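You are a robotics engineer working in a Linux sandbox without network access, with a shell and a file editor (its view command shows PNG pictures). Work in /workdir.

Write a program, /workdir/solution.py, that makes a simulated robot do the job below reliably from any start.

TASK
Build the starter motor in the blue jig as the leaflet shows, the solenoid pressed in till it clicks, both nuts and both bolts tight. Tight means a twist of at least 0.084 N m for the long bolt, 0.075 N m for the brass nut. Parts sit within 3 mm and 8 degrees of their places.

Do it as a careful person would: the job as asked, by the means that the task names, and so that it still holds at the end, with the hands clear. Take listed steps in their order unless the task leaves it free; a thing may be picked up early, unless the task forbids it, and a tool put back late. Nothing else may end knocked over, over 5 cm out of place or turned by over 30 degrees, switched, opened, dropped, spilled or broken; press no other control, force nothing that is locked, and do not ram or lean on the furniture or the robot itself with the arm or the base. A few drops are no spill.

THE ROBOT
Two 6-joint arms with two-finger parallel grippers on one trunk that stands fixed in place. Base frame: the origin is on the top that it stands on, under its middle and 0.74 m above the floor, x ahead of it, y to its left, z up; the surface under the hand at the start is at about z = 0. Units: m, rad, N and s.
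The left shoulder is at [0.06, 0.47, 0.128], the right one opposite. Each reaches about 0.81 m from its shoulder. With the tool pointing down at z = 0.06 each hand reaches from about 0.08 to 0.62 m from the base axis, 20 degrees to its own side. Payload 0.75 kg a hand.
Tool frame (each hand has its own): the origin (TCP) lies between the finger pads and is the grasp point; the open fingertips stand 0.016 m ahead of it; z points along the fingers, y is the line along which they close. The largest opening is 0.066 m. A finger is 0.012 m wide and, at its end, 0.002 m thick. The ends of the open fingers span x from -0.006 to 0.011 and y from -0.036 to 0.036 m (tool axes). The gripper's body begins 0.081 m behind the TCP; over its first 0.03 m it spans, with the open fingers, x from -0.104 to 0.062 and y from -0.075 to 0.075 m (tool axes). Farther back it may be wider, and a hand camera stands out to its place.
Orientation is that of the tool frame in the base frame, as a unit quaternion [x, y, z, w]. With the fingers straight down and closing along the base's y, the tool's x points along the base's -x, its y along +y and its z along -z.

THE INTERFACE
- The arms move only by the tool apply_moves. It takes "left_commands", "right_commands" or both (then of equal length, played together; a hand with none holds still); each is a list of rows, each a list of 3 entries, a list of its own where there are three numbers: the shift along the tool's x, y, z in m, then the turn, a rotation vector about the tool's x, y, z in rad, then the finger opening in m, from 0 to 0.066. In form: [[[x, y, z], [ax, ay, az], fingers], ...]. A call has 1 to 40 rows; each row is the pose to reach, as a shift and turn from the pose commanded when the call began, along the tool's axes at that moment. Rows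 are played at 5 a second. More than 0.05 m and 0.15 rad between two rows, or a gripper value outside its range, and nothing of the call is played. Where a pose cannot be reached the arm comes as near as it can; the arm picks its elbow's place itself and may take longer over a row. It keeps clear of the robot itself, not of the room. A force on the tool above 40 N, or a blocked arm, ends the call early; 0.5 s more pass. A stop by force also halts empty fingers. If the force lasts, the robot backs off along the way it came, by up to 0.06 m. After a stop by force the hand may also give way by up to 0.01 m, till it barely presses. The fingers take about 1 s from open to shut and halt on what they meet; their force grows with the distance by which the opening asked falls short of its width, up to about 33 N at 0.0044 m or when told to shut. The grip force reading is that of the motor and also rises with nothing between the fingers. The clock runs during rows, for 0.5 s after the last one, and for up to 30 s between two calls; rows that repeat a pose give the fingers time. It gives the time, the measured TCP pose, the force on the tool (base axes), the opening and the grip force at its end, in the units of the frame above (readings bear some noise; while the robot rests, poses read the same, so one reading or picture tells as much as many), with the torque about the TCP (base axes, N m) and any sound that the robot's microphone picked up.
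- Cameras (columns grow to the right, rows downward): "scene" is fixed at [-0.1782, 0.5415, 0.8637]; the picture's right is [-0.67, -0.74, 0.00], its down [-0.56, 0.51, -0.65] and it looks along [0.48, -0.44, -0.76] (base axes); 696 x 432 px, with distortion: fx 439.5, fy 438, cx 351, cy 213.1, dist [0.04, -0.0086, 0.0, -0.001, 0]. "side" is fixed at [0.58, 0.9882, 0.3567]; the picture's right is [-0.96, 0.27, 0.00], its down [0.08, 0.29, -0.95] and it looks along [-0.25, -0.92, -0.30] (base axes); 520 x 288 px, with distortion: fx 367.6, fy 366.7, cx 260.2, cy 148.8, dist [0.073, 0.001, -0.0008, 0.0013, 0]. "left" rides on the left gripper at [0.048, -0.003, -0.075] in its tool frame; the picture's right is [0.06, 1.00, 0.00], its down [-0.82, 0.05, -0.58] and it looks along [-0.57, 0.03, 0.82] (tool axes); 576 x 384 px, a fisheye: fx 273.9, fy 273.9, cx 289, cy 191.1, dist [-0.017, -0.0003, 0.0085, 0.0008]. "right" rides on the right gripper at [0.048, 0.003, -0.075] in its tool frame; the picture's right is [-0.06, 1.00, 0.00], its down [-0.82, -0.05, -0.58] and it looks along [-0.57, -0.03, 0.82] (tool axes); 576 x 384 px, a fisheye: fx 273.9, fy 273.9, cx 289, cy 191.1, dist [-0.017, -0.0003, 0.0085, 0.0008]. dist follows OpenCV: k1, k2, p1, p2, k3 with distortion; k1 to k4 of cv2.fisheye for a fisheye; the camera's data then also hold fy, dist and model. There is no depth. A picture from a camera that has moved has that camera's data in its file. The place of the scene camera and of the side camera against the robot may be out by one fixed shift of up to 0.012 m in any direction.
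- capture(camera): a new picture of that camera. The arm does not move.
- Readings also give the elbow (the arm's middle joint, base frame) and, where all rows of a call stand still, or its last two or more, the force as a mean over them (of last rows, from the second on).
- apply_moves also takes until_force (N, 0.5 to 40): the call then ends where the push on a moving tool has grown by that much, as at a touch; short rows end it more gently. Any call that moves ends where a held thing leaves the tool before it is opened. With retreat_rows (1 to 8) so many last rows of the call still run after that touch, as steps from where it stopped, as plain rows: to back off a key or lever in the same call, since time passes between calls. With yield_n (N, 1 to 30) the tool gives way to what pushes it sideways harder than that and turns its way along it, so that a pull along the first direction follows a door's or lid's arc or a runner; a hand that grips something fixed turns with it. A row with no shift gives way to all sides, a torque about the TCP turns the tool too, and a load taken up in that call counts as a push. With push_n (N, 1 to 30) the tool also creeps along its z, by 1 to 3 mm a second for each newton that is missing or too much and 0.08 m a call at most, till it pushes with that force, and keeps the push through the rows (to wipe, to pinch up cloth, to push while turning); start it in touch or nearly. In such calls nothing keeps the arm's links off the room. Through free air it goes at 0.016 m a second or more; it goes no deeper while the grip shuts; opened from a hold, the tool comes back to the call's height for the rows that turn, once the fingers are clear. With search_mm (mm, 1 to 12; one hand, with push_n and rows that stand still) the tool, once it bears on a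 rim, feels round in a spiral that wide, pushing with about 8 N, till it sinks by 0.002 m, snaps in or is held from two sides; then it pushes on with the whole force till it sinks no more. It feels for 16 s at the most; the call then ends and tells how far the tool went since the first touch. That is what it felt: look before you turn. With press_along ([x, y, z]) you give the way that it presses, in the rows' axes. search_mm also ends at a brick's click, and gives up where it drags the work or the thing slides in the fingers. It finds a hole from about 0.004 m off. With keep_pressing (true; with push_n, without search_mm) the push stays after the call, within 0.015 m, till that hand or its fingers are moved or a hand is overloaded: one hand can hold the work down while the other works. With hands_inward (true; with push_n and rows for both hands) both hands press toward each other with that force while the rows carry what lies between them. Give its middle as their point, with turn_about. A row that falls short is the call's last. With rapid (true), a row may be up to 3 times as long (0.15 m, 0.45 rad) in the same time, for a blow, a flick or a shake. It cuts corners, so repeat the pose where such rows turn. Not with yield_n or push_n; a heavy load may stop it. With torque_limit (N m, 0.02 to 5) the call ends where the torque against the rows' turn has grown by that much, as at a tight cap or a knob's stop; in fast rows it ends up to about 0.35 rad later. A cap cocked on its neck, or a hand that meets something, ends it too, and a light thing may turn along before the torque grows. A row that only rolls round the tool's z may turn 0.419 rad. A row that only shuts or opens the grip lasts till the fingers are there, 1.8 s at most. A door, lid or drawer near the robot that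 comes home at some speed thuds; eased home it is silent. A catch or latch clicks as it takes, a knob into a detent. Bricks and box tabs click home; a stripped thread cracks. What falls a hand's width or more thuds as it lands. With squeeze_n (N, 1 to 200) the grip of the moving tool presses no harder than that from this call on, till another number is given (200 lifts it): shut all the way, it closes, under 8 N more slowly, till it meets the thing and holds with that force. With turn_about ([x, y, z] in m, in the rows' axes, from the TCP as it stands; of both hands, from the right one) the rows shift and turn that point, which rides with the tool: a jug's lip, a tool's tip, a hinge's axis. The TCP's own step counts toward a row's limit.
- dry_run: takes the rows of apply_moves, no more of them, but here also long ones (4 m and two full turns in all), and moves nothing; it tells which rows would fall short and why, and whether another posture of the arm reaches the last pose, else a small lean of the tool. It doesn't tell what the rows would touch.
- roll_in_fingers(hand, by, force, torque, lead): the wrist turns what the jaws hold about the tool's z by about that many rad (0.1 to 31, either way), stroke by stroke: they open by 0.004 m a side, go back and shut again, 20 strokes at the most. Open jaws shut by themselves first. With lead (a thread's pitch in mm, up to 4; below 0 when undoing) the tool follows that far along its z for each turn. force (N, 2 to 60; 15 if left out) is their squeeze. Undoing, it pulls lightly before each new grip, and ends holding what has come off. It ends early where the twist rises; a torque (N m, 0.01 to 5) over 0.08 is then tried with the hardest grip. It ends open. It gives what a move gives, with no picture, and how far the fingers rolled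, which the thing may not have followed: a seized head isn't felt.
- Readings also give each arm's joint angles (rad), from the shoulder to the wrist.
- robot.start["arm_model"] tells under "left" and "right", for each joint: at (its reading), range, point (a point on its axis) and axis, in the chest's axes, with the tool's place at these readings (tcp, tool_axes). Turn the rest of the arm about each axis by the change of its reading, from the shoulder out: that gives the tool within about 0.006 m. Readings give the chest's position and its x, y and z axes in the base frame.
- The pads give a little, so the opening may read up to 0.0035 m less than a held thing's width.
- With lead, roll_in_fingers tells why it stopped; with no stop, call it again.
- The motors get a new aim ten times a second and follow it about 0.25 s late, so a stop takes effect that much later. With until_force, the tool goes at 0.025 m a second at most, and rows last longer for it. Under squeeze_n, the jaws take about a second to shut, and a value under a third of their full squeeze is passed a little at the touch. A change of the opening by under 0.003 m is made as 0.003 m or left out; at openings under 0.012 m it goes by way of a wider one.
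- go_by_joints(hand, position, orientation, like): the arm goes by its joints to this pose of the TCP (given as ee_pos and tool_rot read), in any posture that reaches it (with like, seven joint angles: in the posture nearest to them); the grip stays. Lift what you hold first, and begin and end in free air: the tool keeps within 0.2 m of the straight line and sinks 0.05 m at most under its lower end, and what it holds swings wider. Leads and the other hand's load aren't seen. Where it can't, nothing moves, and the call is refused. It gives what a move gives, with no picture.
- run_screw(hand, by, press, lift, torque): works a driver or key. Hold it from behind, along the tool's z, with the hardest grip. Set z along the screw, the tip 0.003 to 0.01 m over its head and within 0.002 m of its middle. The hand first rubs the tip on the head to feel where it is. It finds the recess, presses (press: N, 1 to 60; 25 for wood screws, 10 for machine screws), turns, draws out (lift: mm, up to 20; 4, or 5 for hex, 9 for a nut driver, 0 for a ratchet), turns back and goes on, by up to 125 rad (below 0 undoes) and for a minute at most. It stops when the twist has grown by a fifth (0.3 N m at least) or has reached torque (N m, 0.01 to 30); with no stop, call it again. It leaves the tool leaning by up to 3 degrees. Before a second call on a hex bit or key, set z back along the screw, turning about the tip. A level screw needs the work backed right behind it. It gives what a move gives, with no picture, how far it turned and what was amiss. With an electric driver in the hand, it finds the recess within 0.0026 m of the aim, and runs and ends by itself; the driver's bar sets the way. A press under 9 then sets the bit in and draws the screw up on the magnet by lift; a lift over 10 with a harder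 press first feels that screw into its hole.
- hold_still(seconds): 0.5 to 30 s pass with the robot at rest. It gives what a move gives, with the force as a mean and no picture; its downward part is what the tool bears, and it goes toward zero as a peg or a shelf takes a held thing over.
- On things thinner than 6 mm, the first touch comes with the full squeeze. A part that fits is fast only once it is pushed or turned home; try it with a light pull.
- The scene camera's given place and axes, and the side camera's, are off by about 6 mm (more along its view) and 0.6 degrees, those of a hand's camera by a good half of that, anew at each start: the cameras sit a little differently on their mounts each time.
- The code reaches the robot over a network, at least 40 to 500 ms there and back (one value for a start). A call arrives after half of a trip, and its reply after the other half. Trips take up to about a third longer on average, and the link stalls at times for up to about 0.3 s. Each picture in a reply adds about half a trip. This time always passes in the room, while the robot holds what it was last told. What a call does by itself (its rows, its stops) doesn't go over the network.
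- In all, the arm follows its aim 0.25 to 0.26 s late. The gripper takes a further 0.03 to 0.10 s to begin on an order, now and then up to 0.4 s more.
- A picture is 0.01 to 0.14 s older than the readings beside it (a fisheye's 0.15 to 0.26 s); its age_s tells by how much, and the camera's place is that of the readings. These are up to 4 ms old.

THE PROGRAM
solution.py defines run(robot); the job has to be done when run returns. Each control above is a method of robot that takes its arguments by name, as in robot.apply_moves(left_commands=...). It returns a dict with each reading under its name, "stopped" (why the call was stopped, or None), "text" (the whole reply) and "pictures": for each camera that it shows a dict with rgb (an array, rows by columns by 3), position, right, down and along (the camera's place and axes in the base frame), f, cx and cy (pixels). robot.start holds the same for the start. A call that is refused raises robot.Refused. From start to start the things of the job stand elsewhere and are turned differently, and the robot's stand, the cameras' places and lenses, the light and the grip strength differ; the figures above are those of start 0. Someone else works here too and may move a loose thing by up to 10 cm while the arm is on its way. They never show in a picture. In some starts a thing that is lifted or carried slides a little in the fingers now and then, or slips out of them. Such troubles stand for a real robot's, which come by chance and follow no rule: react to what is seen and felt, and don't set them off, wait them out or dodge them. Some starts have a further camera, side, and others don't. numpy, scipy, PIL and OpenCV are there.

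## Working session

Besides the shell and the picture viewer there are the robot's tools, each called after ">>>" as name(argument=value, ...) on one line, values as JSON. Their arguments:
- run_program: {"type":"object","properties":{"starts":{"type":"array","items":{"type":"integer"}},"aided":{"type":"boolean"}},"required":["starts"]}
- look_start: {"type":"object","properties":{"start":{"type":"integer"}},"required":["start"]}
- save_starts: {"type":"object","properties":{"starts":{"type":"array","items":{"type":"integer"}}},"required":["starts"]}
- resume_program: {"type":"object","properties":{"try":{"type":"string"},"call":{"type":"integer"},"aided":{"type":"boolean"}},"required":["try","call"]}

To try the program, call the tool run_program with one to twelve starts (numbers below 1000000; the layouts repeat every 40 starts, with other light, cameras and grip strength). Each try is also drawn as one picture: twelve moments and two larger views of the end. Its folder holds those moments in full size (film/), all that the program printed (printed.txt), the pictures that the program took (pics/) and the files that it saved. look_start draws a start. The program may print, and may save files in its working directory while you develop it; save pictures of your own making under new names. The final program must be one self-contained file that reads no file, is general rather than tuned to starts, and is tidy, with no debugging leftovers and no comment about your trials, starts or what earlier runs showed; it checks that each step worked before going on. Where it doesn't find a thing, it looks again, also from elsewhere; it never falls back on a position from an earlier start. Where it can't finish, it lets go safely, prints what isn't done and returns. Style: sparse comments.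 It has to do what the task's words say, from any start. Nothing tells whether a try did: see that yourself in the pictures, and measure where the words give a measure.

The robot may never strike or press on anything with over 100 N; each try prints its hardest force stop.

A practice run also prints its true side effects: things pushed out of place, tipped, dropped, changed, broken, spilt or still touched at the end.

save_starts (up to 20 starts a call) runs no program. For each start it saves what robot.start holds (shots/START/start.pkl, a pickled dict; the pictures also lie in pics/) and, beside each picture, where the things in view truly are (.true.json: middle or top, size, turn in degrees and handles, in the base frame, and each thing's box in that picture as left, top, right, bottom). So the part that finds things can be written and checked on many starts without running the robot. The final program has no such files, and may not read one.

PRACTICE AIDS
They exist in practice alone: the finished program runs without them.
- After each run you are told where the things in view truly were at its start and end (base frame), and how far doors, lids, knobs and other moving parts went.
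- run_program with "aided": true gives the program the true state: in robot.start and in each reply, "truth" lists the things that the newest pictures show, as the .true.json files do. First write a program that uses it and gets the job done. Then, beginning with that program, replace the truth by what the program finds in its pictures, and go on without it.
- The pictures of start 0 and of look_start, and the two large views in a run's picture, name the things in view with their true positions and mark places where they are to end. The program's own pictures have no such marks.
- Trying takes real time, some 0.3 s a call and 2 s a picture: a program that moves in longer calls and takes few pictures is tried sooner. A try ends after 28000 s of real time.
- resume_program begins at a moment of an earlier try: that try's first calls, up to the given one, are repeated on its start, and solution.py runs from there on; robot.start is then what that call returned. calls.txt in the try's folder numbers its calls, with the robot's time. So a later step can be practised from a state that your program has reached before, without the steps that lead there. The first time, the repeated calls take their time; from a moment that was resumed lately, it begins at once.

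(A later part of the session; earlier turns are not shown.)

```bash
cd /workdir; ls src dev | head -120; wc src/*; cat src/h_plan.py
```

```text
dev:
b1.py
b2.py
b3.py
b4.py
br.py
build.py
bundle.py
calib.py
core0.py
core1.py
crop.py
cv1.py
cw2.py
cw3.py
db.pkl
e1.py
e2.py
e3.py
e4.py
ed.py
f1.py
f2.py
f3.py
f4.py
f5.py
fj.py
fj2.py
go.sh
hook.py
ins.py
k1.py
k2.py
kin.pkl
kin0.py
leaf.py
lg.sh
lib.py
mock.py
models.tpl
mon.sh
mounts.pkl
off.py
opt.py
ov.py
ovs.py
p1.py
pl1.py
pl2.py
pl3.py
refit.py
s0.py
sc.py
sc2.py
sc3.py
sc4.py
show.py
sm.py
st1.py
state.pkl
sub.py
t1.py
t10.py
t11.py
t12.py
t2.py
t3.py
t4.py
t5.py
t6.py
t7.py
t8.py
t9.py
tpl.py
u1.py
u2.py
u3.py
u4.py
util.py
v1.py
v2.py
wcam.pkl
wcam.py
x1.py
x2.py
x3.py
x4.py
x5.py
x6.py
x7.py
x8.py
xd.py
xdry.py

src:
a_geom.py
b_solid.py
c_models.py
d_vision.py
e_arm.py
f_room.py
g_look.py
h_plan.py
i_skills.py
j_screws.py
k_find.py
k_survey.py
l_job.py
   110    327   2398 src/a_geom.py
   208   1295   9986 src/b_solid.py
   167    995   7096 src/c_models.py
   254   1624  12360 src/d_vision.py
   282   1685  13786 src/e_arm.py
   267   1706  14257 src/f_room.py
   173   1148   9081 src/g_look.py
   274   1890  15965 src/h_plan.py
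   375   2562  21865 src/i_skills.py
   163    964   8249 src/j_screws.py
   313   2254  18421 src/k_find.py
   126    674   5412 src/k_survey.py
   179    757   7868 src/l_job.py
  2891  17881 146744 total


# ---------------------------------------------------------------- choosing grasps

BACK, HOVER = 0.055, 0.018
AZIMUTHS = np.arange(0, 360, 15)
TILTS = (0, 10, 20, 30, 40, 50, 60, 75, 90)
PICKING = ((0, 0.02, 0), (0, 0.012, 0.2), (0, 0.007, 0.6), (0.002, 0.012, 1.0), (0.002, 0.007, 1.4), (0.005, 0.012, 1.8))


class Pinch:
    """A band of a part (mm), from where the fingertips end, to close on along its y turned by one of these angles."""

    def __init__(self, end, back, width, at=(0, 0), angles=AZIMUTHS, tilt=90, cost=0.0):
        self.end, self.length, self.width = shift(*np.r_[at, end] * MM) @ ry(np.pi * (back < end)), abs(back - end) * MM, width * MM
        self.angles, self.tilt, self.cost, self.flips = angles, tilt, cost, (0, np.pi) if any(at) else (0,)

    def tool(self, tilt, flip):
        along = np.clip(self.length / 2, 0.003, 0.008)
        height = along * np.cos(tilt) + PAD_HALF * abs(np.sin(tilt))
        return self.end @ shift(z=height) @ rz(flip) @ ry(tilt) @ DOWN @ shift(-PAD, 0, along - TIP)


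class Part:
    def __init__(self, weight, pinches, keyed=False, stands=True):
        self.weight, self.keyed, self.stands = weight, keyed, stands
        kinds = [(pinch, tilt, flip) for pinch in pinches for flip in pinch.flips
                 for tilt in sorted({*TILTS, *np.negative(TILTS)}) if abs(tilt) <= pinch.tilt]
        self.pinches = [kind[0] for kind in kinds]
        self.picking = [way for way in PICKING if way[0] < pinches[0].length - 0.0035]
        self.tools = spin(2, AZIMUTHS * DEG)[:, None] @ [pinch.tool(tilt * DEG, flip) for pinch, tilt, flip in kinds]
        self.widths = np.tile([pinch.width for pinch in self.pinches], (len(AZIMUTHS), 1))
        self.merit = np.array([np.where(np.isin(AZIMUTHS, pinch.angles), -pinch.cost - abs(tilt) / 50, -np.inf)
                               for pinch, tilt, _ in kinds]).T


SIXTHS, ASKEW = range(0, 360, 60), range(15, 360, 30)
PARTS = {
    'nose': Part(3, [Pinch(55, 66.6, 18.3, (0, 39.6), [270], 50), Pinch(55, 66.6, 6.1, (0, 33.5), range(45, 136, 15), 50, 0.3),
                     Pinch(11, 0, 49.4, tilt=50)], keyed=True),
    'pinion': Part(2, [Pinch(63, 76, 25.8), Pinch(42, 56, 39.2, cost=0.5), Pinch(50, 36, 39.2, tilt=60)]),
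    'ring': Part(0.5, [Pinch(14, 25, 60, tilt=60), Pinch(11, 0, 60, tilt=60)]),
    'carrier': Part(1, [Pinch(67.7, 76, 32.1, (-7.6, 0), [90, 210, 330], 50), Pinch(56, 65, 43.8, cost=0.5), Pinch(42, 26, 11, tilt=60)],
                    stands=False),
    'planet': Part(0.2, [Pinch(4, 12, 18, tilt=60)]),
    'bearing': Part(0.3, [Pinch(3, 10.5, 21, tilt=40)]),
    'armature': Part(4, [Pinch(91, 107, 27.8), Pinch(52, 70, 44.4, cost=0.5)], stands=False),
    'barrel': Part(5.7, [Pinch(73, 90, 2.5, (0, 31.3), tilt=50)]),
    'plunger': Part(1.3, [Pinch(29, 44, 21.8)]),
    'solenoid': Part(6, [Pinch(47, 63, 53), Pinch(38, 54, 53, cost=0.1)], keyed=True),
    'brushes': Part(0.5, [Pinch(3, 11.6, 55.6, angles=[45, 135, 225, 315], tilt=50)], keyed=True),
    'cover': Part(0.7, [Pinch(27, 37.5, 20.2, tilt=50)], keyed=True),
    'nut': Part(0.1, [Pinch(3, 9, 12.8, angles=SIXTHS, tilt=50), Pinch(3, 9, 12.8, angles=ASKEW, tilt=50, cost=0.5),
                      Pinch(5, -1, 16.6, tilt=50)]),
    'bolt': Part(0.2, [Pinch(127.5, 134, 10.4, angles=SIXTHS, tilt=50), Pinch(127.5, 134, 10.4, angles=ASKEW, tilt=50, cost=0.5)],
                 stands=False),
}


LIFT = 0.03
REGRASP = 1.5
ANCHORS = [(0.19, 0), *[(x, side * y) for x, y in ((0.2, 0.16), (0.36, 0.2), (0.32, 0.34), (0.46, 0.1), (0.48, 0.33))
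                        for side in (1, -1)]]


class Seat:
    """Where a part goes, in mm on another one: the heights at which to line it up, and how far it may slide home alone."""

    def __init__(self, name, on, place, gates, drop=0, slop=2.5, through=None, hides=()):
        self.name, self.place, self.gates = name, np.array(place) * MM, np.array(gates) * MM
        self.slop, self.hides, self.names = slop * MM, hides, (on, through or on)
        self.ways = [(height * MM, 0.006, height / 12) for height in np.linspace(0, drop, drop // 3 + 1)]
        self.on = self.socket = self.thing = self.screwing = None
        self.yaw, self.catches = 0.0, 0

    def find_in(self, room):
        self.on, self.socket = (room.named(name)[0] for name in self.names)

    def at(self, height):
        """The part's pose at this height over the seat; high up, it is in line with the ear that it has to enter."""
        T = upright(self.on.T) @ pose(self.place)
        if self.socket is not self.on:
            share = np.clip((height - 0.045) / 0.055, 0, 1)
            T = T @ between(EZ, unit(apply(inv(T), self.ear) * (share, share, 1)))
        return T @ shift(z=height) @ rz(self.yaw)

    @property
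    def ear(self):
        return apply(self.socket.T, (*self.place[:2], 0.015))


def reachable(arm, tools, rise, load=0.0):
    """How easily the arm reaches these tool poses and those behind and above them: 0 at best, -inf if not at all."""
    q = arm.solve(np.array([tools, tools @ shift(z=-BACK), shift(z=rise) @ tools]))
    reach, strain = slack(q).min(0), np.maximum(moment(q[0], load) - arm.ease, 0)
    ease = np.minimum(reach / 0.25 - 1, 0) - 0.5 * strain ** 2
    return np.where((reach > 0.03) & (np.abs(q - q[0]).max((0, -1)) < 0.9), ease, -np.inf)


def rate(room, arm, tools, widths, rise, ways, skip=(), wanted=True, least=0.0003, load=0.0):
    """Rates tool poses, each with the best of the (height, spare opening, cost) ways that leave the hand room."""
    score = np.where(wanted, reachable(arm, tools, rise, load), -np.inf)
    roomy, chosen = np.full(score.shape, -np.inf), np.zeros((*score.shape, 2))
    for height, spare, cost in ways:
        for width in np.unique(widths):
            k = np.isfinite(score) & (widths == width) & (roomy < -cost)
            if k.any():
                free = np.full(k.sum(), 0.004)
                for back in (0, 0.015, 0.035, BACK):
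                    live = free > least
                    if live.any():
                        q = arm.solve(shift(z=height) @ tools[k][live] @ shift(z=-back))
                        free[live] = np.minimum(free[live], room.clearance(
                            arm, q, min(width + spare, OPEN), 0.004, skip, np.zeros((0, 4)), load=False))
                merit = np.where(free > least, free / 0.004 - 1 - cost, -np.inf)
                chosen[k] = np.where((merit > roomy[k])[:, None], (height, spare), chosen[k])
                roomy[k] = np.maximum(roomy[k], merit)
    return score + roomy, chosen


def has_room(room, arm, tool, width, ways):
    return np.isfinite(rate(room, arm, tool[None], np.array([width]), 0.01, ways, least=-0.001)[0][0])


def swing(thing, T, tools):
    """The cost of the part's weight turning it about the fingers' closing line."""
    lever = apply(T, thing.shape.centre) - (tools @ (PAD, 0, 0.01, 1))[..., :3]
    return (PARTS[thing.name].weight * (np.cross(lever, EZ) * tools[..., :3, 1]).sum(-1) / 0.06) ** 2


def roll_of(q):
    return q[..., 5] - q[..., 0]


def free_spots(room, thing, attitude):
    """Places on the bench with room for the part in this attitude, from one side to the other."""
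    radius = np.linalg.norm(apply(attitude, thing.shape.skin)[:, :2], axis=1).max()
    grid = np.stack(np.meshgrid(np.arange(0.14, 0.6, 0.01), np.arange(-0.45, 0.46, 0.01)), -1).reshape(-1, 2)
    taken = np.concatenate([apply(t.T, t.shape.skin[:400])[:, :2] for t in room.things if t is not thing])
    free = np.minimum(cKDTree(taken).query(grid)[0],
                      (np.linalg.norm(grid[:, None] - room.posts[:, :2], axis=-1) - room.posts[:, 3]).min(1)) - radius
    merit = np.where(free > 0.015, np.minimum(free, 0.07), -1) - 0.35 * np.linalg.norm(grid - np.array(ANCHORS)[:, None], axis=-1)
    return thinned(grid[merit.argmax(1)], 0.05)


class Plan:
    """The ways to bring a part to its seat: at once, or by setting it down to take it anew."""

    def __init__(self, room, thing, seat):
        self.room, self.thing, self.seat, self.part = room, thing, seat, PARTS[thing.name]
        for arm in room.arms:
            arm.forget()
        seat.yaw, self.lift = 0.0, room.lift(thing)
        self.seats = np.array([rate(room, arm, seat.at(0) @ self.part.tools, self.part.widths, seat.gates[0] + HOVER, seat.ways,
                                    [thing], np.isfinite(self.part.merit) | (not self.part.keyed), load=0.8 * self.part.weight)[0]
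                               for arm in room.arms])
        self.seat_rolls = np.array([roll_of(arm.solve(seat.at(0) @ self.part.tools)) for arm in room.arms])
        self.rests, self.up = None, next((-arm.grip[2, :3] for arm in room.arms if arm.held is thing), thing.T[2, :3])

    def grasps(self, T, lift=LIFT, wanted=True, least=0.0003):
        """Rates every grasp of both arms for the part at this pose."""
        part, was = self.part, self.thing.T
        self.thing.T, held = T, [arm.held for arm in self.room.arms]
        for arm in self.room.arms:
            arm.held = None
        scores, ways = zip(*(rate(self.room, arm, T @ part.tools, part.widths, lift, part.picking,
                                  wanted=np.isfinite(part.merit) & wanted, least=least, load=part.weight) for arm in self.room.arms))
        for arm, thing in zip(self.room.arms, held):
            arm.held = thing
        self.thing.T = was
        return np.array(scores) - swing(self.thing, T, T @ part.tools), np.array(ways)

    def straight_in(self, T):
        """Rates every grasp for the way from this pose to the seat."""
        rolls = np.array([roll_of(arm.solve(T @ self.part.tools)) for arm in self.room.arms])
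        if self.part.keyed:
            return self.part.merit + self.seats - 0.04 * (rolls - self.seat_rolls) ** 2
        return self.part.merit + (self.seats[:, None] - 0.04 * (rolls[:, :, None] - self.seat_rolls[:, None]) ** 2).max(2)

    def lay_out(self):
        """Lists poses in which to set the part down, and rates grasps there by reach alone."""
        thing, part, shape = self.thing, self.part, self.thing.shape
        attitudes = [shape.resting(EZ)] * part.stands
        for up in (self.up, unit(self.up * [1, 1, 0] + 1e-3 * EX)):
            rest = shape.resting(up)
            if 1 < lean_of(rest) < 2.4 and len(attitudes) == part.stands:
                attitudes.append(rest)
        self.rests, tables = [], []
        for rest in attitudes:
            tools = rest @ part.tools
            lowest = np.array([[(hand_points(width + 0.012)[0] @ T[2, :3]).min() + T[2, 3] for T, width in zip(*row)]
                               for row in zip(tools, part.widths)])
            k = np.isfinite(part.merit) & (lowest > -0.003) & (tools[..., 2, 3] - HAND * tools[..., 2, 2] > LINK_RADIUS)
            for spot in free_spots(self.room, thing, rest):
                for yaw in np.arange(12) * np.pi / 6:
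                    T, table = shift(*spot) @ rz(yaw), np.full((2, *k.shape), -np.inf, 'f4')
                    table[:, k] = [reachable(arm, T @ tools[k], LIFT, part.weight) for arm in self.room.arms] - swing(thing, rest, tools[k])
                    self.rests.append(T @ rest)
                    tables.append(table)
        self.rests, self.tables = np.array(self.rests), np.array(tables)
        self.checked = np.zeros(len(tables), bool)
        self.last_leg = np.array([(table + self.straight_in(T)).max() for T, table in zip(self.rests, tables)])

    def best_rest(self, arrival):
        """The best pose to set the part down in, given the rating of the way to each; with its rating."""
        if self.rests is None:
            self.lay_out()
        for _ in range(40):
            onward = (self.tables + self.last_leg[:, None, None, None]).max(0) + self.part.merit - REGRASP
            score = arrival() + np.maximum(self.last_leg, (self.tables + onward).max((1, 2, 3))) - REGRASP
            n = score.argmax()
            if self.checked[n] or not np.isfinite(score[n]):
                return n, score[n]
            self.tables[n], self.checked[n] = self.grasps(self.rests[n], LIFT, np.isfinite(self.tables[n]).any(0))[0], True
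            self.last_leg[n] = (self.tables[n] + self.straight_in(self.rests[n])).max()
        score = np.where(self.checked, score, -np.inf)
        return score.argmax(), score.max()

    def pick(self, failed):
        """The arm, the grasp, its (height, spare opening), and whether it leads straight to the seat."""
        picks, ways = self.grasps(self.thing.T, self.lift)
        if not np.isfinite(picks).any():
            picks, ways = self.grasps(self.thing.T, self.lift, least=-0.002)
        turns = self.part.tools[..., :3, :3]
        for arm, k in failed:
            picks[self.room.arms.index(arm)] -= 0.1 + 0.7 * np.exp(4 * ((turns * turns[k]).sum((-1, -2)) - 3))
        if self.up[2] < -0.7:
            slanted = picks.max(0) - 9 * (turns[..., 2, 2] > 0.8)
            self.up = unit(turns[np.unravel_index(slanted.argmax(), slanted.shape)][:, 2] * [-1, -1, 0] + 1e-3 * EX)
        score, direct = picks + self.straight_in(self.thing.T), True
        if score.max() < -REGRASP - 1 and np.isfinite(picks).any():
            n, worth = self.best_rest(lambda: (self.tables + picks + self.part.merit).max((1, 2, 3)))
            if worth > score.max():
                score, direct = picks + self.part.merit + self.tables[n], False
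        if not np.isfinite(score.max()):
            self.thing.lost = True
            raise Trouble(f'no grasp was found for the {self.thing.name}')
        side, *k = np.unravel_index(score.argmax(), score.shape)
        log('plan', self.room.arms[side].name, k, direct, score.max(), self.part.merit[tuple(k)], ways[side][tuple(k)] / MM)
        return self.room.arms[side], tuple(k), ways[side][tuple(k)], direct

    def reach_with(self, arm, goals, rise, ways):
        """Rates these poses of the held part for the grip that the arm has on it."""
        tools = goals @ inv(arm.grip)
        score, chosen = rate(self.room, arm, tools, np.full(len(goals), arm.width), rise, ways, load=0.8 * arm.load)
        return score - 0.04 * (roll_of(arm.solve(tools)) - roll_of(arm.q)) ** 2, chosen

    def way_in(self, arm):
        """Turns the seat to suit the present grip; gives the (height, spare opening) to let go at, if it can be reached."""
        seat = self.seat
        seat.yaw = 0.0
        yaws = np.zeros(1) if self.part.keyed else np.arange(48) * np.pi / 24
        score, ways = self.reach_with(arm, seat.at(0) @ spin(2, yaws), seat.gates[0] + HOVER, seat.ways)
        log('insert', score.max(), ways[score.argmax()] / MM)
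        seat.yaw = yaws[score.argmax()]
        return tuple(ways[score.argmax()]) if np.isfinite(score.max()) else None

    def goal_on_bench(self, arm):
        """Where to set the held part down, and how; if it can't be brought to rest, it is lowered as it is held."""
        if self.rests is None:
            self.lay_out()
        ways = [(0, 0.012, 0), (0, 0.006, 0.3), (0.004, 0.006, 1.5)]
        goals, (arrival, chosen) = self.rests, self.reach_with(arm, self.rests, LIFT, ways)
        n, worth = self.best_rest(lambda: arrival)
        if not np.isfinite(arrival).any():
            shape, held = self.thing.shape, pose(axes=arm.part[:3, :3])
            held[:3, 3] = -np.r_[apply(held, shape.middle)[:2], apply(held, shape.skin)[:, 2].min()]
            goals = np.concatenate([shift(*spot) @ spin(2, AZIMUTHS * DEG) @ held for spot in free_spots(self.room, self.thing, held)])
            arrival, chosen = self.reach_with(arm, goals, LIFT, [*ways, (0.01, 0.006, 3), (0.02, 0.006, 5)])
        n = n if np.isfinite(worth) else arrival.argmax()
        log('rest', worth, tw(goals[n]), arrival[n], self.checked.sum())
        if not np.isfinite(arrival[n]):
            raise Trouble(f'no place was found to set the {self.thing.name} down')
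        return goals[n], chosen[n]
```

```bash
cd /workdir; cat src/i_skills.py
```

```text
# ---------------------------------------------------------------- handling parts

class Fitter:
    def __init__(self, room):
        self.room = room

    def study(self, views, subjects=None, socket=None):
        """Fits the hands, the motor's play on the jig, the subjects' guesses and the part that is to be entered."""
        room, subjects, jig = self.room, subjects or {}, self.room.named('jig')[0]
        built = [t for t in room.things if t.seated and t not in subjects]
        motor = Guess(np.eye(4), (0.0005, 0.0005, 0.0001), (0.001, 0.001, 0.005), jig.middle)
        own = {t: Guess(t.T, (0.0004, 0.0004, 0.0002), (0.004, 0.004, 0.05)) for t in built if t is socket and t.name != 'nose'}
        chains = {t: [motor, own.get(t, t.T)] for t in built if not t.covered} | subjects
        sights = sights_of(room, views, [jig, *chains], chains)
        for view in views:
            hunt([s for s in sights if s.view is view and s.thing not in subjects], view.tool)
        guesses = [*own.values(), *(chain[-1] for chain in subjects.values())]
        for guess in [*own.values(), *(link for chain in subjects.values() for link in chain * len(chain))]:
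            hunt(sights, guess)
        fit(sights, [motor, *guesses, *(view.tool for view in views)], (2.5, 2, 1.5, 1, 0.7))
        for t in built:
            t.T = motor.T @ (own[t].T if t in own else t.T)
        log('  study', *[f'{v.arm.name[0]}{tw(v.tool.prior @ inv(v.tool.prior) @ twist(v.tool.moved()))[:3]} {agreement([s for s in sights if s.thing not in subjects], None, v):.2f}' for v in views], 'motor', (apply(motor.T, jig.middle) - jig.middle)[:2] / MM, *[tw(twist(g.moved()))[[0, 1, 5]] for g in own.values()])
        for view in views:
            if view.q is view.arm.q:
                view.arm.correct(view.tool.T)
        return sights

    def watch(self, arm, target, postures, way, anew=False):
        """Brings the other hand's camera to where it sees the target, looking along this way or against it."""
        room, watcher = self.room, self.room.other(arm)
        q, frames = viewpoints(watcher, target, [0.15, 0.18, 0.21, 0.26], [15, 30, 45, 60], 0.15)
        balls = np.concatenate([room.balls(arm, posture) for posture in postures])
        score = (3 if anew else 1.5) * np.abs(frames[:, :3, 2] @ unit(way * [1, 1, 0])) - np.abs(frames[:, 2, 2] + 0.5)
        score += np.minimum(slack(q) / 0.2, 1) - 8 * np.linalg.norm(frames[:, :3, 3] - target, axis=1)
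        score += 0.4 * (not anew) * (np.abs(q - watcher.q).max(1) < 0.25) - 0.1 * np.abs(q - watcher.q).max(1)
        for aside in (-0.004, 0, 0.004):
            eyes, hidden = frames[:, :3, 3], np.zeros(len(q), bool)
            spots = target + aside * unit(np.cross(frames[:, :3, 2], EZ)) + 0.008 * unit(eyes - target)
            for thing in room.things:
                if thing.seated and not thing.covered:
                    hidden |= thing.shape.hides(apply(inv(thing.T), spots), apply(inv(thing.T), eyes))
            score -= (1 if aside else 3) * hidden
        if watcher.opening < OPEN:
            watcher.set_fingers(OPEN)
        if not room.visit(watcher, q[np.argsort(-score)], balls):
            room.make_way(arm, postures)

    def locate(self, arm, thing, doubt):
        """Fits a loose thing in the hand's camera; tells how far it is from where it was thought to be."""
        view, twirl = View(arm), 0.3 if thing.name in THREADS else 0.04 + 15 * doubt
        guess = Guess(thing.T, (doubt, doubt, 0.001), (0.02, 0.02, twirl), thing.shape.middle)
        sights = sights_of(self.room, [view], [thing], {thing: [guess]})
        hunt(sights, guess)
        fit(sights, [guess, view.tool], (3, 2, 1.5, 1, 0.7))
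        log('locate', thing.name, (apply(guess.T, thing.shape.middle) - thing.middle) / MM, tw(guess.T @ inv(thing.T))[3:], 'tool', tw(inv(arm.tool) @ view.tool.T), agreement(sights))
        if agreement(sights) < 0.33:
            thing.lost = True
            raise Trouble(f"the {thing.name} isn't where it was")
        spun = guess.moved()[5] * (thing.name in THREADS)
        thing.T = guess.T @ rz(wrap(spun, np.pi / 3) - spun)
        arm.correct(view.tool.T)
        return untwist(inv(guess.prior) @ thing.T)

    def take(self, arm, thing, grasp, width, height, spare):
        room, grasp = self.room, inv(thing.T) @ shift(z=height) @ thing.T @ grasp
        arm.forget()
        before = arm.solve(thing.T @ grasp @ shift(z=-BACK))
        room.make_way(arm, [before, arm.solve(thing.T @ grasp)])
        arm.set_fingers(width + spare)
        room.travel(arm, before)
        turned = norm(self.locate(arm, thing, 0.005)[3:]) > 0.2
        if turned and not has_room(room, arm, thing.T @ grasp, width, [(0, spare, 0)]):
            raise Trouble(f'the {thing.name} is turned otherwise than it seemed')
        arm.go(thing.T @ grasp @ shift(z=-0.028), 0.08, 0.0015)
        self.locate(arm, thing, 0.0015)
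        rise = shift(z=room.lift(thing))
        if slack(arm.solve(np.array([np.eye(4), rise]) @ thing.T @ grasp)).min() < -0.04:
            raise Trouble(f"the {thing.name} can't be reached that way")
        for height in (0, 0.0015, 0.003):
            arm.go(shift(z=height) @ thing.T @ grasp, 0.04, 0.001)
            log('at grasp', tw(inv(thing.T @ grasp) @ arm.tool), arm.force)
            if norm((arm.tool - thing.T @ grasp)[:3, 3]) > 0.004 + height:
                break
            for opening in (width + 0.003, width - 0.001):
                if 0.012 < opening < arm.opening - 0.003:
                    arm.set_fingers(opening)
            arm.set_fingers(0)
            log('gap', arm.gap / MM, width / MM, arm.squeeze, tw(inv(thing.T @ grasp) @ arm.tool))
            if arm.gap < width + 0.004:
                break
            arm.set_fingers(width + spare)
        if arm.opening or abs(arm.gap - width) > 0.004 or arm.gap < 0.0008:
            arm.set_fingers(width + spare)
            self.back_off(arm)
            raise Trouble(f'the fingers missed the {thing.name}')
        if thing.name in THREADS and arm.gap < THREADS[thing.name].flats + 0.0006:
            grasp = rz(-wrap(heading(grasp[:3, 1]) - np.pi / 2, np.pi / 3)) @ grasp
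        arm.hold(thing, inv(grasp), width, PARTS[thing.name].weight)
        arm.go(rise @ arm.tool, 0.06)
        self.look_held(arm)

    def fit_grip(self, arm, view, grip, place, angle):
        """Fits the held part in one view, within these spreads; gives its agreement there and the grip."""
        guess = Guess(grip, place, angle, apply(inv(grip), (PAD, 0, 0.01)))
        sights = sights_of(self.room, [view], [arm.held], {arm.held: [view.tool if view.arm is arm else arm.tool, guess]})
        for _ in range(1 + (np.max(place) > 0.003)):
            hunt(sights, guess)
        fit(sights, [guess], (2.5, 2, 1.5, 1, 0.7))
        return agreement(sights), guess.T

    def follow_slide(self, own, *others):
        """Takes up a new grip where the views plainly show that the part has slid; gives the best fit near the grip."""
        arm, swing = own.arm, 0.015 + 0.012 * own.arm.load
        near, grip = self.fit_grip(arm, own, arm.grip, (0.0015, 0.0006, 0.0015), (0.01, swing, 0.03))
        far, slid = self.fit_grip(arm, own, arm.grip, (0.006, 0.0006, 0.006), (0.01, min(4 * swing, 0.25), 0.12))
        gain = far - near
        for view in others * (gain > 0.06):
            gain += self.fit_grip(arm, view, slid, 0.002, 0.015)[0] - self.fit_grip(arm, view, grip, 0.002, 0.015)[0]
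        log('held', arm.held.name, tw(inv(arm.grip) @ grip), near, far, gain, tw(inv(arm.grip) @ slid) if far > near + 0.03 else '')
        if gain > (0.2 if arm.held.shape.rough else 0.12):
            arm.grip = grip = slid
        return grip

    def look_held(self, arm):
        arm.grip = self.follow_slide(View(arm))

    def look_across(self, arm):
        """A view of the held part's foot from the other hand, at right angles to its last one."""
        watcher = self.room.other(arm)
        self.watch(arm, arm.foot, [arm.q], np.cross((watcher.tool @ watcher.mount)[:3, 2], EZ), True)
        return View(watcher)

    def look_over(self, arm, seat, around=False):
        """Fits the held part against the work, from two sides or, if asked or if those don't do, from three."""
        views, thing = [View(arm), View(self.room.other(arm))], arm.held
        self.follow_slide(*views)
        while True:
            if around:
                views.append(self.look_across(arm))
            grip = Guess(arm.grip, 0.001, 0.03, apply(inv(arm.grip), (PAD, 0, 0.01)))
            sights = self.study(views, {thing: [views[0].tool, grip]}, seat.socket)
            log('over', thing.name, tw(inv(arm.grip) @ grip.T), *[agreement(sights, thing, v) for v in views], dev_true(self.room, thing, arm.tool @ grip.T))
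            arm.grip = grip.T
            if around or np.linalg.eigvalsh(views[0].tool.spread[:3, :3])[-1] < 0.0015 ** 2:
                return
            around = True

    def look_through(self, arm, seat, around):
        """Fits a bolt that hangs through the cover: the head by its edges, the foot by the thread's shine."""
        views, bolt, middle = [View(arm), View(self.room.other(arm))], arm.held, shape_of('head').middle
        if around:
            views.append(self.look_across(arm))
        grip = Guess(np.eye(4), (0.0003, 0.0003, 0.001), 0.008, middle)
        grip.T = grip.prior = shift(y=-apply(arm.grip, middle)[1]) @ arm.grip
        bolt.shape = shape_of('head')
        sights = self.study(views, {bolt: [views[0].tool, grip]}, seat.socket)
        slid = Guess(grip.T, (0.004, 0.0003, 0.004), 0.003, middle)
        afresh = sights_of(self.room, views, [bolt], {bolt: [views[0].tool, slid]})
        hunt(afresh, slid)
        fit(afresh, [slid], (2, 1.5, 1, 0.7))
        log('  head', agreement(sights, bolt), agreement(afresh), tw(inv(grip.T) @ slid.T)[:3])
        bolt.shape, arm.grip = shape_of('bolt'), slid.T if agreement(afresh) > agreement(sights, bolt) + 0.08 else grip.T
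        for _ in range(2):
            ear = apply(inv(arm.part), seat.ear)[:2]
            log('  ear', ear / MM)
            arm.grip = arm.grip @ shift(*ear * (1 - 0.0017 / max(norm(ear), 0.0017)))
            rows = np.array([thread_offset(view, arm.part, seat.on.T[:3, 3]) for view in views[1:]])
            x, y = np.linalg.solve(rows[:, :2].T @ rows[:, :2] + 0.03 * np.eye(2), rows[:, 2] @ rows[:, :2])
            arm.grip = arm.grip @ pose(middle) @ turn(np.array([y, -x, 0]) / 0.12) @ pose(-middle)
        log('over', bolt.name, tw(inv(grip.prior) @ arm.grip), *[agreement(sights, bolt, v) for v in views], dev_true(self.room, bolt, arm.part), 'head', apply(arm.grip, middle) / MM)

    def lower(self, arm, path, height):
        """Lowers the held part along a path in light steps, pressing at its end; tells how far above the height it stays."""
        floor, stride = path(height)[2, 3], 0.009
        while True:
            left = arm.foot[2] - floor
            goal = max(0, left - left / np.ceil(max(left, 0.001) / stride))
            arm.go(path(height + goal) @ inv(arm.grip), 0.04, free=False)
            log('  lower', goal / MM, (arm.part - path(height + goal))[:3, 3] / MM, arm.force, arm.gap / MM)
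            caught, stride = arm.foot[2] - floor > goal + 0.0035, 0.012
            if caught or goal < 1e-4:
                break
        if height == 0 and goal < 1e-4:
            arm.go(path(-0.005) @ inv(arm.grip), 0.04, free=False)
            log('  pressed', (arm.part - path(0))[:3, 3] / MM, arm.force, arm.gap / MM)
        return arm.foot[2] - floor

    def line_up(self, arm, seat, height, around=False):
        through = seat.name == 'bolt' and height < 0.08
        for _ in range(3):
            (self.look_through if through else self.look_over)(arm, seat, around or seat.name == 'bolt')
            miss, around = untwist(inv(seat.at(height)) @ arm.part), False
            log('  gate', miss[:3] / MM, miss[3:] / DEG)
            arm.hover(seat.at(height))
            if max(norm(miss[:2]) / 0.0025, norm(miss[3:5]) / 0.03) < (0.6 if through and height < 0.02 else 1):
                break

    def feed(self, arm, seat, height, slop):
        """Lowers the part to this height; where it catches, lifts it a little and tries the likeliest other spot."""
        def path(z):
            return pose(aside[:3]) @ seat.at(z) @ turn(aside[3:])

        rng, aside, probing = self.room.rng, np.zeros(6), seat.name == 'bolt' and not height
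        spots = rng.normal(0, 0.0008, (300, 2))
        near = np.exp(-np.linalg.norm(spots[:, None] - spots, axis=-1) ** 2 / 0.0006 ** 2)
        chance, caught = np.ones(len(spots)), np.inf
        for attempt in range(12):
            above = self.lower(arm, path, height - 0.0007 * probing)
            if probing:
                self.look_through(arm, seat, False)
                above = arm.foot[2] - seat.at(0)[2, 3]
                log('  gauge', above / MM)
            if above < slop:
                return
            seat.catches += 1
            if probing and attempt == 5:
                return
            if above < caught - 0.003:
                chance[:], caught = 1, above
            log('  caught', above / MM, aside[:2] / MM)
            chance *= 1 - 0.7 * np.exp(-np.linalg.norm(spots - aside[:2], axis=1) ** 2 / 0.0007 ** 2)
            clear = height + above + 0.004
            arm.go(path(clear + 0.001) @ inv(arm.grip), 0.03, free=False)
            if attempt % 3 == 0 or seat.name == 'bolt':
                self.line_up(arm, seat, clear, around=attempt > 0)
            if attempt:
                aside = np.r_[spots[(near @ chance).argmax()], 0, rng.normal(0, 0.005, 3) * (not probing)]
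                arm.hover(path(clear))
        raise Trouble(f"the {arm.held.name} doesn't go in")

    def insert(self, arm, seat, height, spare):
        postures = [arm.solve(seat.at(z) @ inv(arm.grip)) for z in (height, seat.gates[0])]
        across, watched, planned = arm.frames(postures[0])[-1][:3, 1], seat.gates[0], arm.grip
        watcher, spot = self.room.other(arm), seat.at(watched - 0.004)[:3, 3]
        self.watch(arm, spot, [arm.q, *postures], across)
        post = watcher.q
        self.room.travel(arm, arm.solve(seat.at(watched + HOVER) @ inv(arm.grip)))
        if np.abs(watcher.q - post).max() > 0.1:
            self.watch(arm, spot, [arm.q, *postures], across)
        self.line_up(arm, seat, watched + HOVER / 2)
        for gate, below in zip(seat.gates, [*seat.gates[1:], height]):
            arm.hover(seat.at(gate), 0.002)
            if gate < watched - 0.05:
                self.watch(arm, seat.at(gate - 0.004)[:3, 3], postures, across)
            self.line_up(arm, seat, gate)
            slid = norm(untwist(arm.grip @ inv(planned)) * [1, 1, 1, 0.04, 0.04, 0.04]) > 0.005
            if slid and not has_room(self.room, arm, seat.at(0) @ inv(arm.grip), arm.width, [(height, spare, 0)]):
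                raise Trouble(f'the {seat.name} has slid too far in the fingers')
            self.feed(arm, seat, below, 0.0035 if below > height else seat.slop)
        log('down', tw(inv(seat.at(0)) @ arm.part))
        self.let_go(arm, spare)

    def withdraw(self, arm):
        """Lifts the held part out of whatever it is in."""
        arm.held.T = arm.part
        if (rise := self.room.lift(arm.held)) > LIFT or self.room.clearance(arm, arm.q, arm.gap)[0] < 0.015:
            with contextlib.suppress(Trouble):
                arm.go(shift(z=rise) @ arm.tool, 0.05)

    def set_down(self, arm, plan):
        room, thing = self.room, arm.held
        for _ in range(3):
            goal, (height, spare) = plan.goal_on_bench(arm)
            above = arm.solve(shift(z=LIFT) @ goal @ inv(arm.grip))
            room.make_way(arm, [above, arm.solve(goal @ inv(arm.grip))])
            room.travel(arm, above)
            self.look_held(arm)
            if np.isfinite(reachable(arm, goal @ inv(arm.grip), 0.01)):
                break
        arm.go(shift(z=0.012) @ goal @ inv(arm.grip), 0.05, 0.002)
        self.lower(arm, lambda z: shift(z=z) @ goal, height)
        self.let_go(arm, spare)
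        thing.T = shift(*(thing.T - goal)[:2, 3]) @ goal
        self.locate(arm, thing, 0.003)
        thing.examined = True

    def let_go(self, arm, spare):
        arm.load = 0.0
        arm.go(arm.tool, 0.03, free=False)
        arm.release()
        arm.set_fingers(arm.width + spare)
        self.back_off(arm)

    def back_off(self, arm):
        """Takes the open fingers away, straight back if the arm reaches there."""
        for up, back in ((0, BACK), (0.025, 0.035), (0.05, 0.01), (0, 0.025), (0.025, 0)):
            with contextlib.suppress(Trouble):
                return arm.go(shift(z=up) @ arm.tool @ shift(z=-back), 0.08)

    def inspect(self, thing, seat):
        """Tells whether a part sits in its seat; where it seems not to, both cameras look again from elsewhere."""
        return self.judge(thing, seat) or self.look_into(thing, seat)

    def judge(self, thing, seat):
        """Fits the part in its seat, and proud of it or askew; tells whether it sits in its seat."""
        views, fits = [View(arm) for arm in self.room.arms], []
        guess = Guess(seat.at(0), (0.001, 0.001, 0.0012), (0.015, 0.015, 0.04), thing.shape.middle)
        sights = self.study(views, {thing: [guess]})
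        seen, thing.T = agreement(sights, thing), guess.T
        for height, lean in [(0.003, 0.05)] + [(0.006, 0.15), (0.015, 0.15), (0.03, 0.15)] * (seen < 0.45):
            higher = Thing(thing.name, seat.at(height))
            thing.lost, sights = True, settle(self.room, views, higher, 0.003, 0.2, lean)
            fits.append((credit(sights), higher.T))
        better, T = max(fits, key=lambda entry: entry[0])
        if better > max(seen + 0.12, 0.4):
            seen, thing.T = better, T
        miss = untwist(inv(seat.at(0)) @ thing.T)
        log('inspect', thing.name, tw(twist(miss)), seen, better)
        askew = norm(miss[3:5]) > 0.09 or PARTS[thing.name].keyed and abs(miss[5]) > 0.1
        aside = min(norm(apply(twist(miss), z * EZ)[:2]) for z in (0, thing.shape.high[2]))
        thing.lost, thing.examined = seen < 0.27, True
        level = -0.004 < miss[2] < (0.002 if thing.name == 'bolt' else 0.003)
        thing.seated = level and aside < 0.003 - min(miss[2], 0) and not askew and not thing.lost
        if thing.seated:
            thing.T = seat.at(0) @ twist(np.r_[np.clip(miss[:3] / 2, -0.001, 0.001), 0, 0, miss[5]])
        return thing.seated

    def look_into(self, thing, seat):
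        """Looks from two sides whether a part is in its seat."""
        target = seat.at(0.01)[:3, 3] + thing.shape.middle[2] * EZ
        for arm in self.room.arms:
            view_of(self.room, arm, target, (0.2, 0.25), (45, 60), unit((0, -arm.side, -1.2)))
        last = thing.T
        if not self.judge(thing, seat) and thing.lost:
            thing.T = last
        return thing.seated

    @contextlib.contextmanager
    def touching(self, arm, spot, turns, costs):
        """Rests the shut fingertips on the spot, in the best of these orientations, and takes them away afterwards."""
        ends = apply(turns, [(PAD - PAD_HALF, 0, TIP), (PAD + PAD_HALF, 0, TIP)])
        share = 0.5 + 0.5 * np.tanh((ends[:, 0, 2:] - ends[:, 1, 2:]) / 0.001)
        tools = turns.copy()
        tools[:, :3, 3] = spot - ends[:, 0] - share * (ends[:, 1] - ends[:, 0])
        arm.forget()
        score = rate(self.room, arm, tools, np.zeros(len(tools)), 0.02, [(0.004, 0, 0)])[0] - costs
        if not np.isfinite(score.max()):
            raise Trouble(f"the {arm.name} hand can't get to where it has to press")
        tool = tools[score.argmax()]
        self.room.make_way(arm, arm.solve(np.array([tool, tool @ shift(z=-BACK)])))
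        arm.set_fingers(0.03)
        self.room.travel(arm, arm.solve(tool @ shift(z=-BACK)))
        self.study([View(arm)])
        arm.go(tool @ shift(z=-0.04), 0.06, 0.0015)
        self.study([View(arm)])
        arm.set_fingers(0)
        try:
            arm.go(shift(z=0.003) @ tool, 0.04, 0.0012)
            log('poise', score.max(), tw(inv(tool) @ arm.tool))
            if norm((arm.tool - tool)[:2, 3]) > 0.003:
                raise Trouble(f'the {arm.name} fingers met something on their way')
            arm.go(shift(z=-0.003) @ tool, 0.03, free=False)
            yield arm.q
        finally:
            arm.press(arm.q, 0)
            arm.go(shift(z=0.015) @ tool @ shift(z=-0.04), 0.06, 0.006)

    def click_in(self, solenoid, nose):
        """One hand holds the nose down by its flange, so that it can't tip while the other presses."""
        (left, right), level = self.room.arms, pose(axes=nose.T[:3, :3])
        slants = [(a, t, r) for a in range(-30, 31, 15) for t in (35, 45, 55) for r in (90, 270)]
        turns = np.array([level @ rz(a * DEG) @ ry(-t * DEG) @ rz(r * DEG) @ DOWN for a, t, r in slants])
        with self.touching(left, apply(nose.T, (-0.0425, 0, 0.0192)), turns, 0) as holding:
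            left.press(holding, 12)
            log('  hold', left.force, tw(inv(left.frames(holding)[-1]) @ left.tool))
            slants = [(a, t, r) for t in (0, 10, 20, 30) for a in range(0, 360 if t else 1, 30) for r in range(0, 360, 90)]
            turns = np.array([level @ turn(t * DEG * np.r_[polar(1, a), 0]) @ rz(r * DEG) @ DOWN for a, t, r in slants])
            with self.touching(right, apply(solenoid.T, (-0.003, 0, 0.0758)), turns, np.array(slants)[:, 1] / 50) as pushing:
                for force in (14, 20, 24, 28, 32, 36):
                    if not self.room.latched:
                        right.press(pushing, force)
                        log('  push', force, right.force, (right.tool - right.frames(pushing)[-1]) @ (0, 0, TIP, 1) / MM)
```

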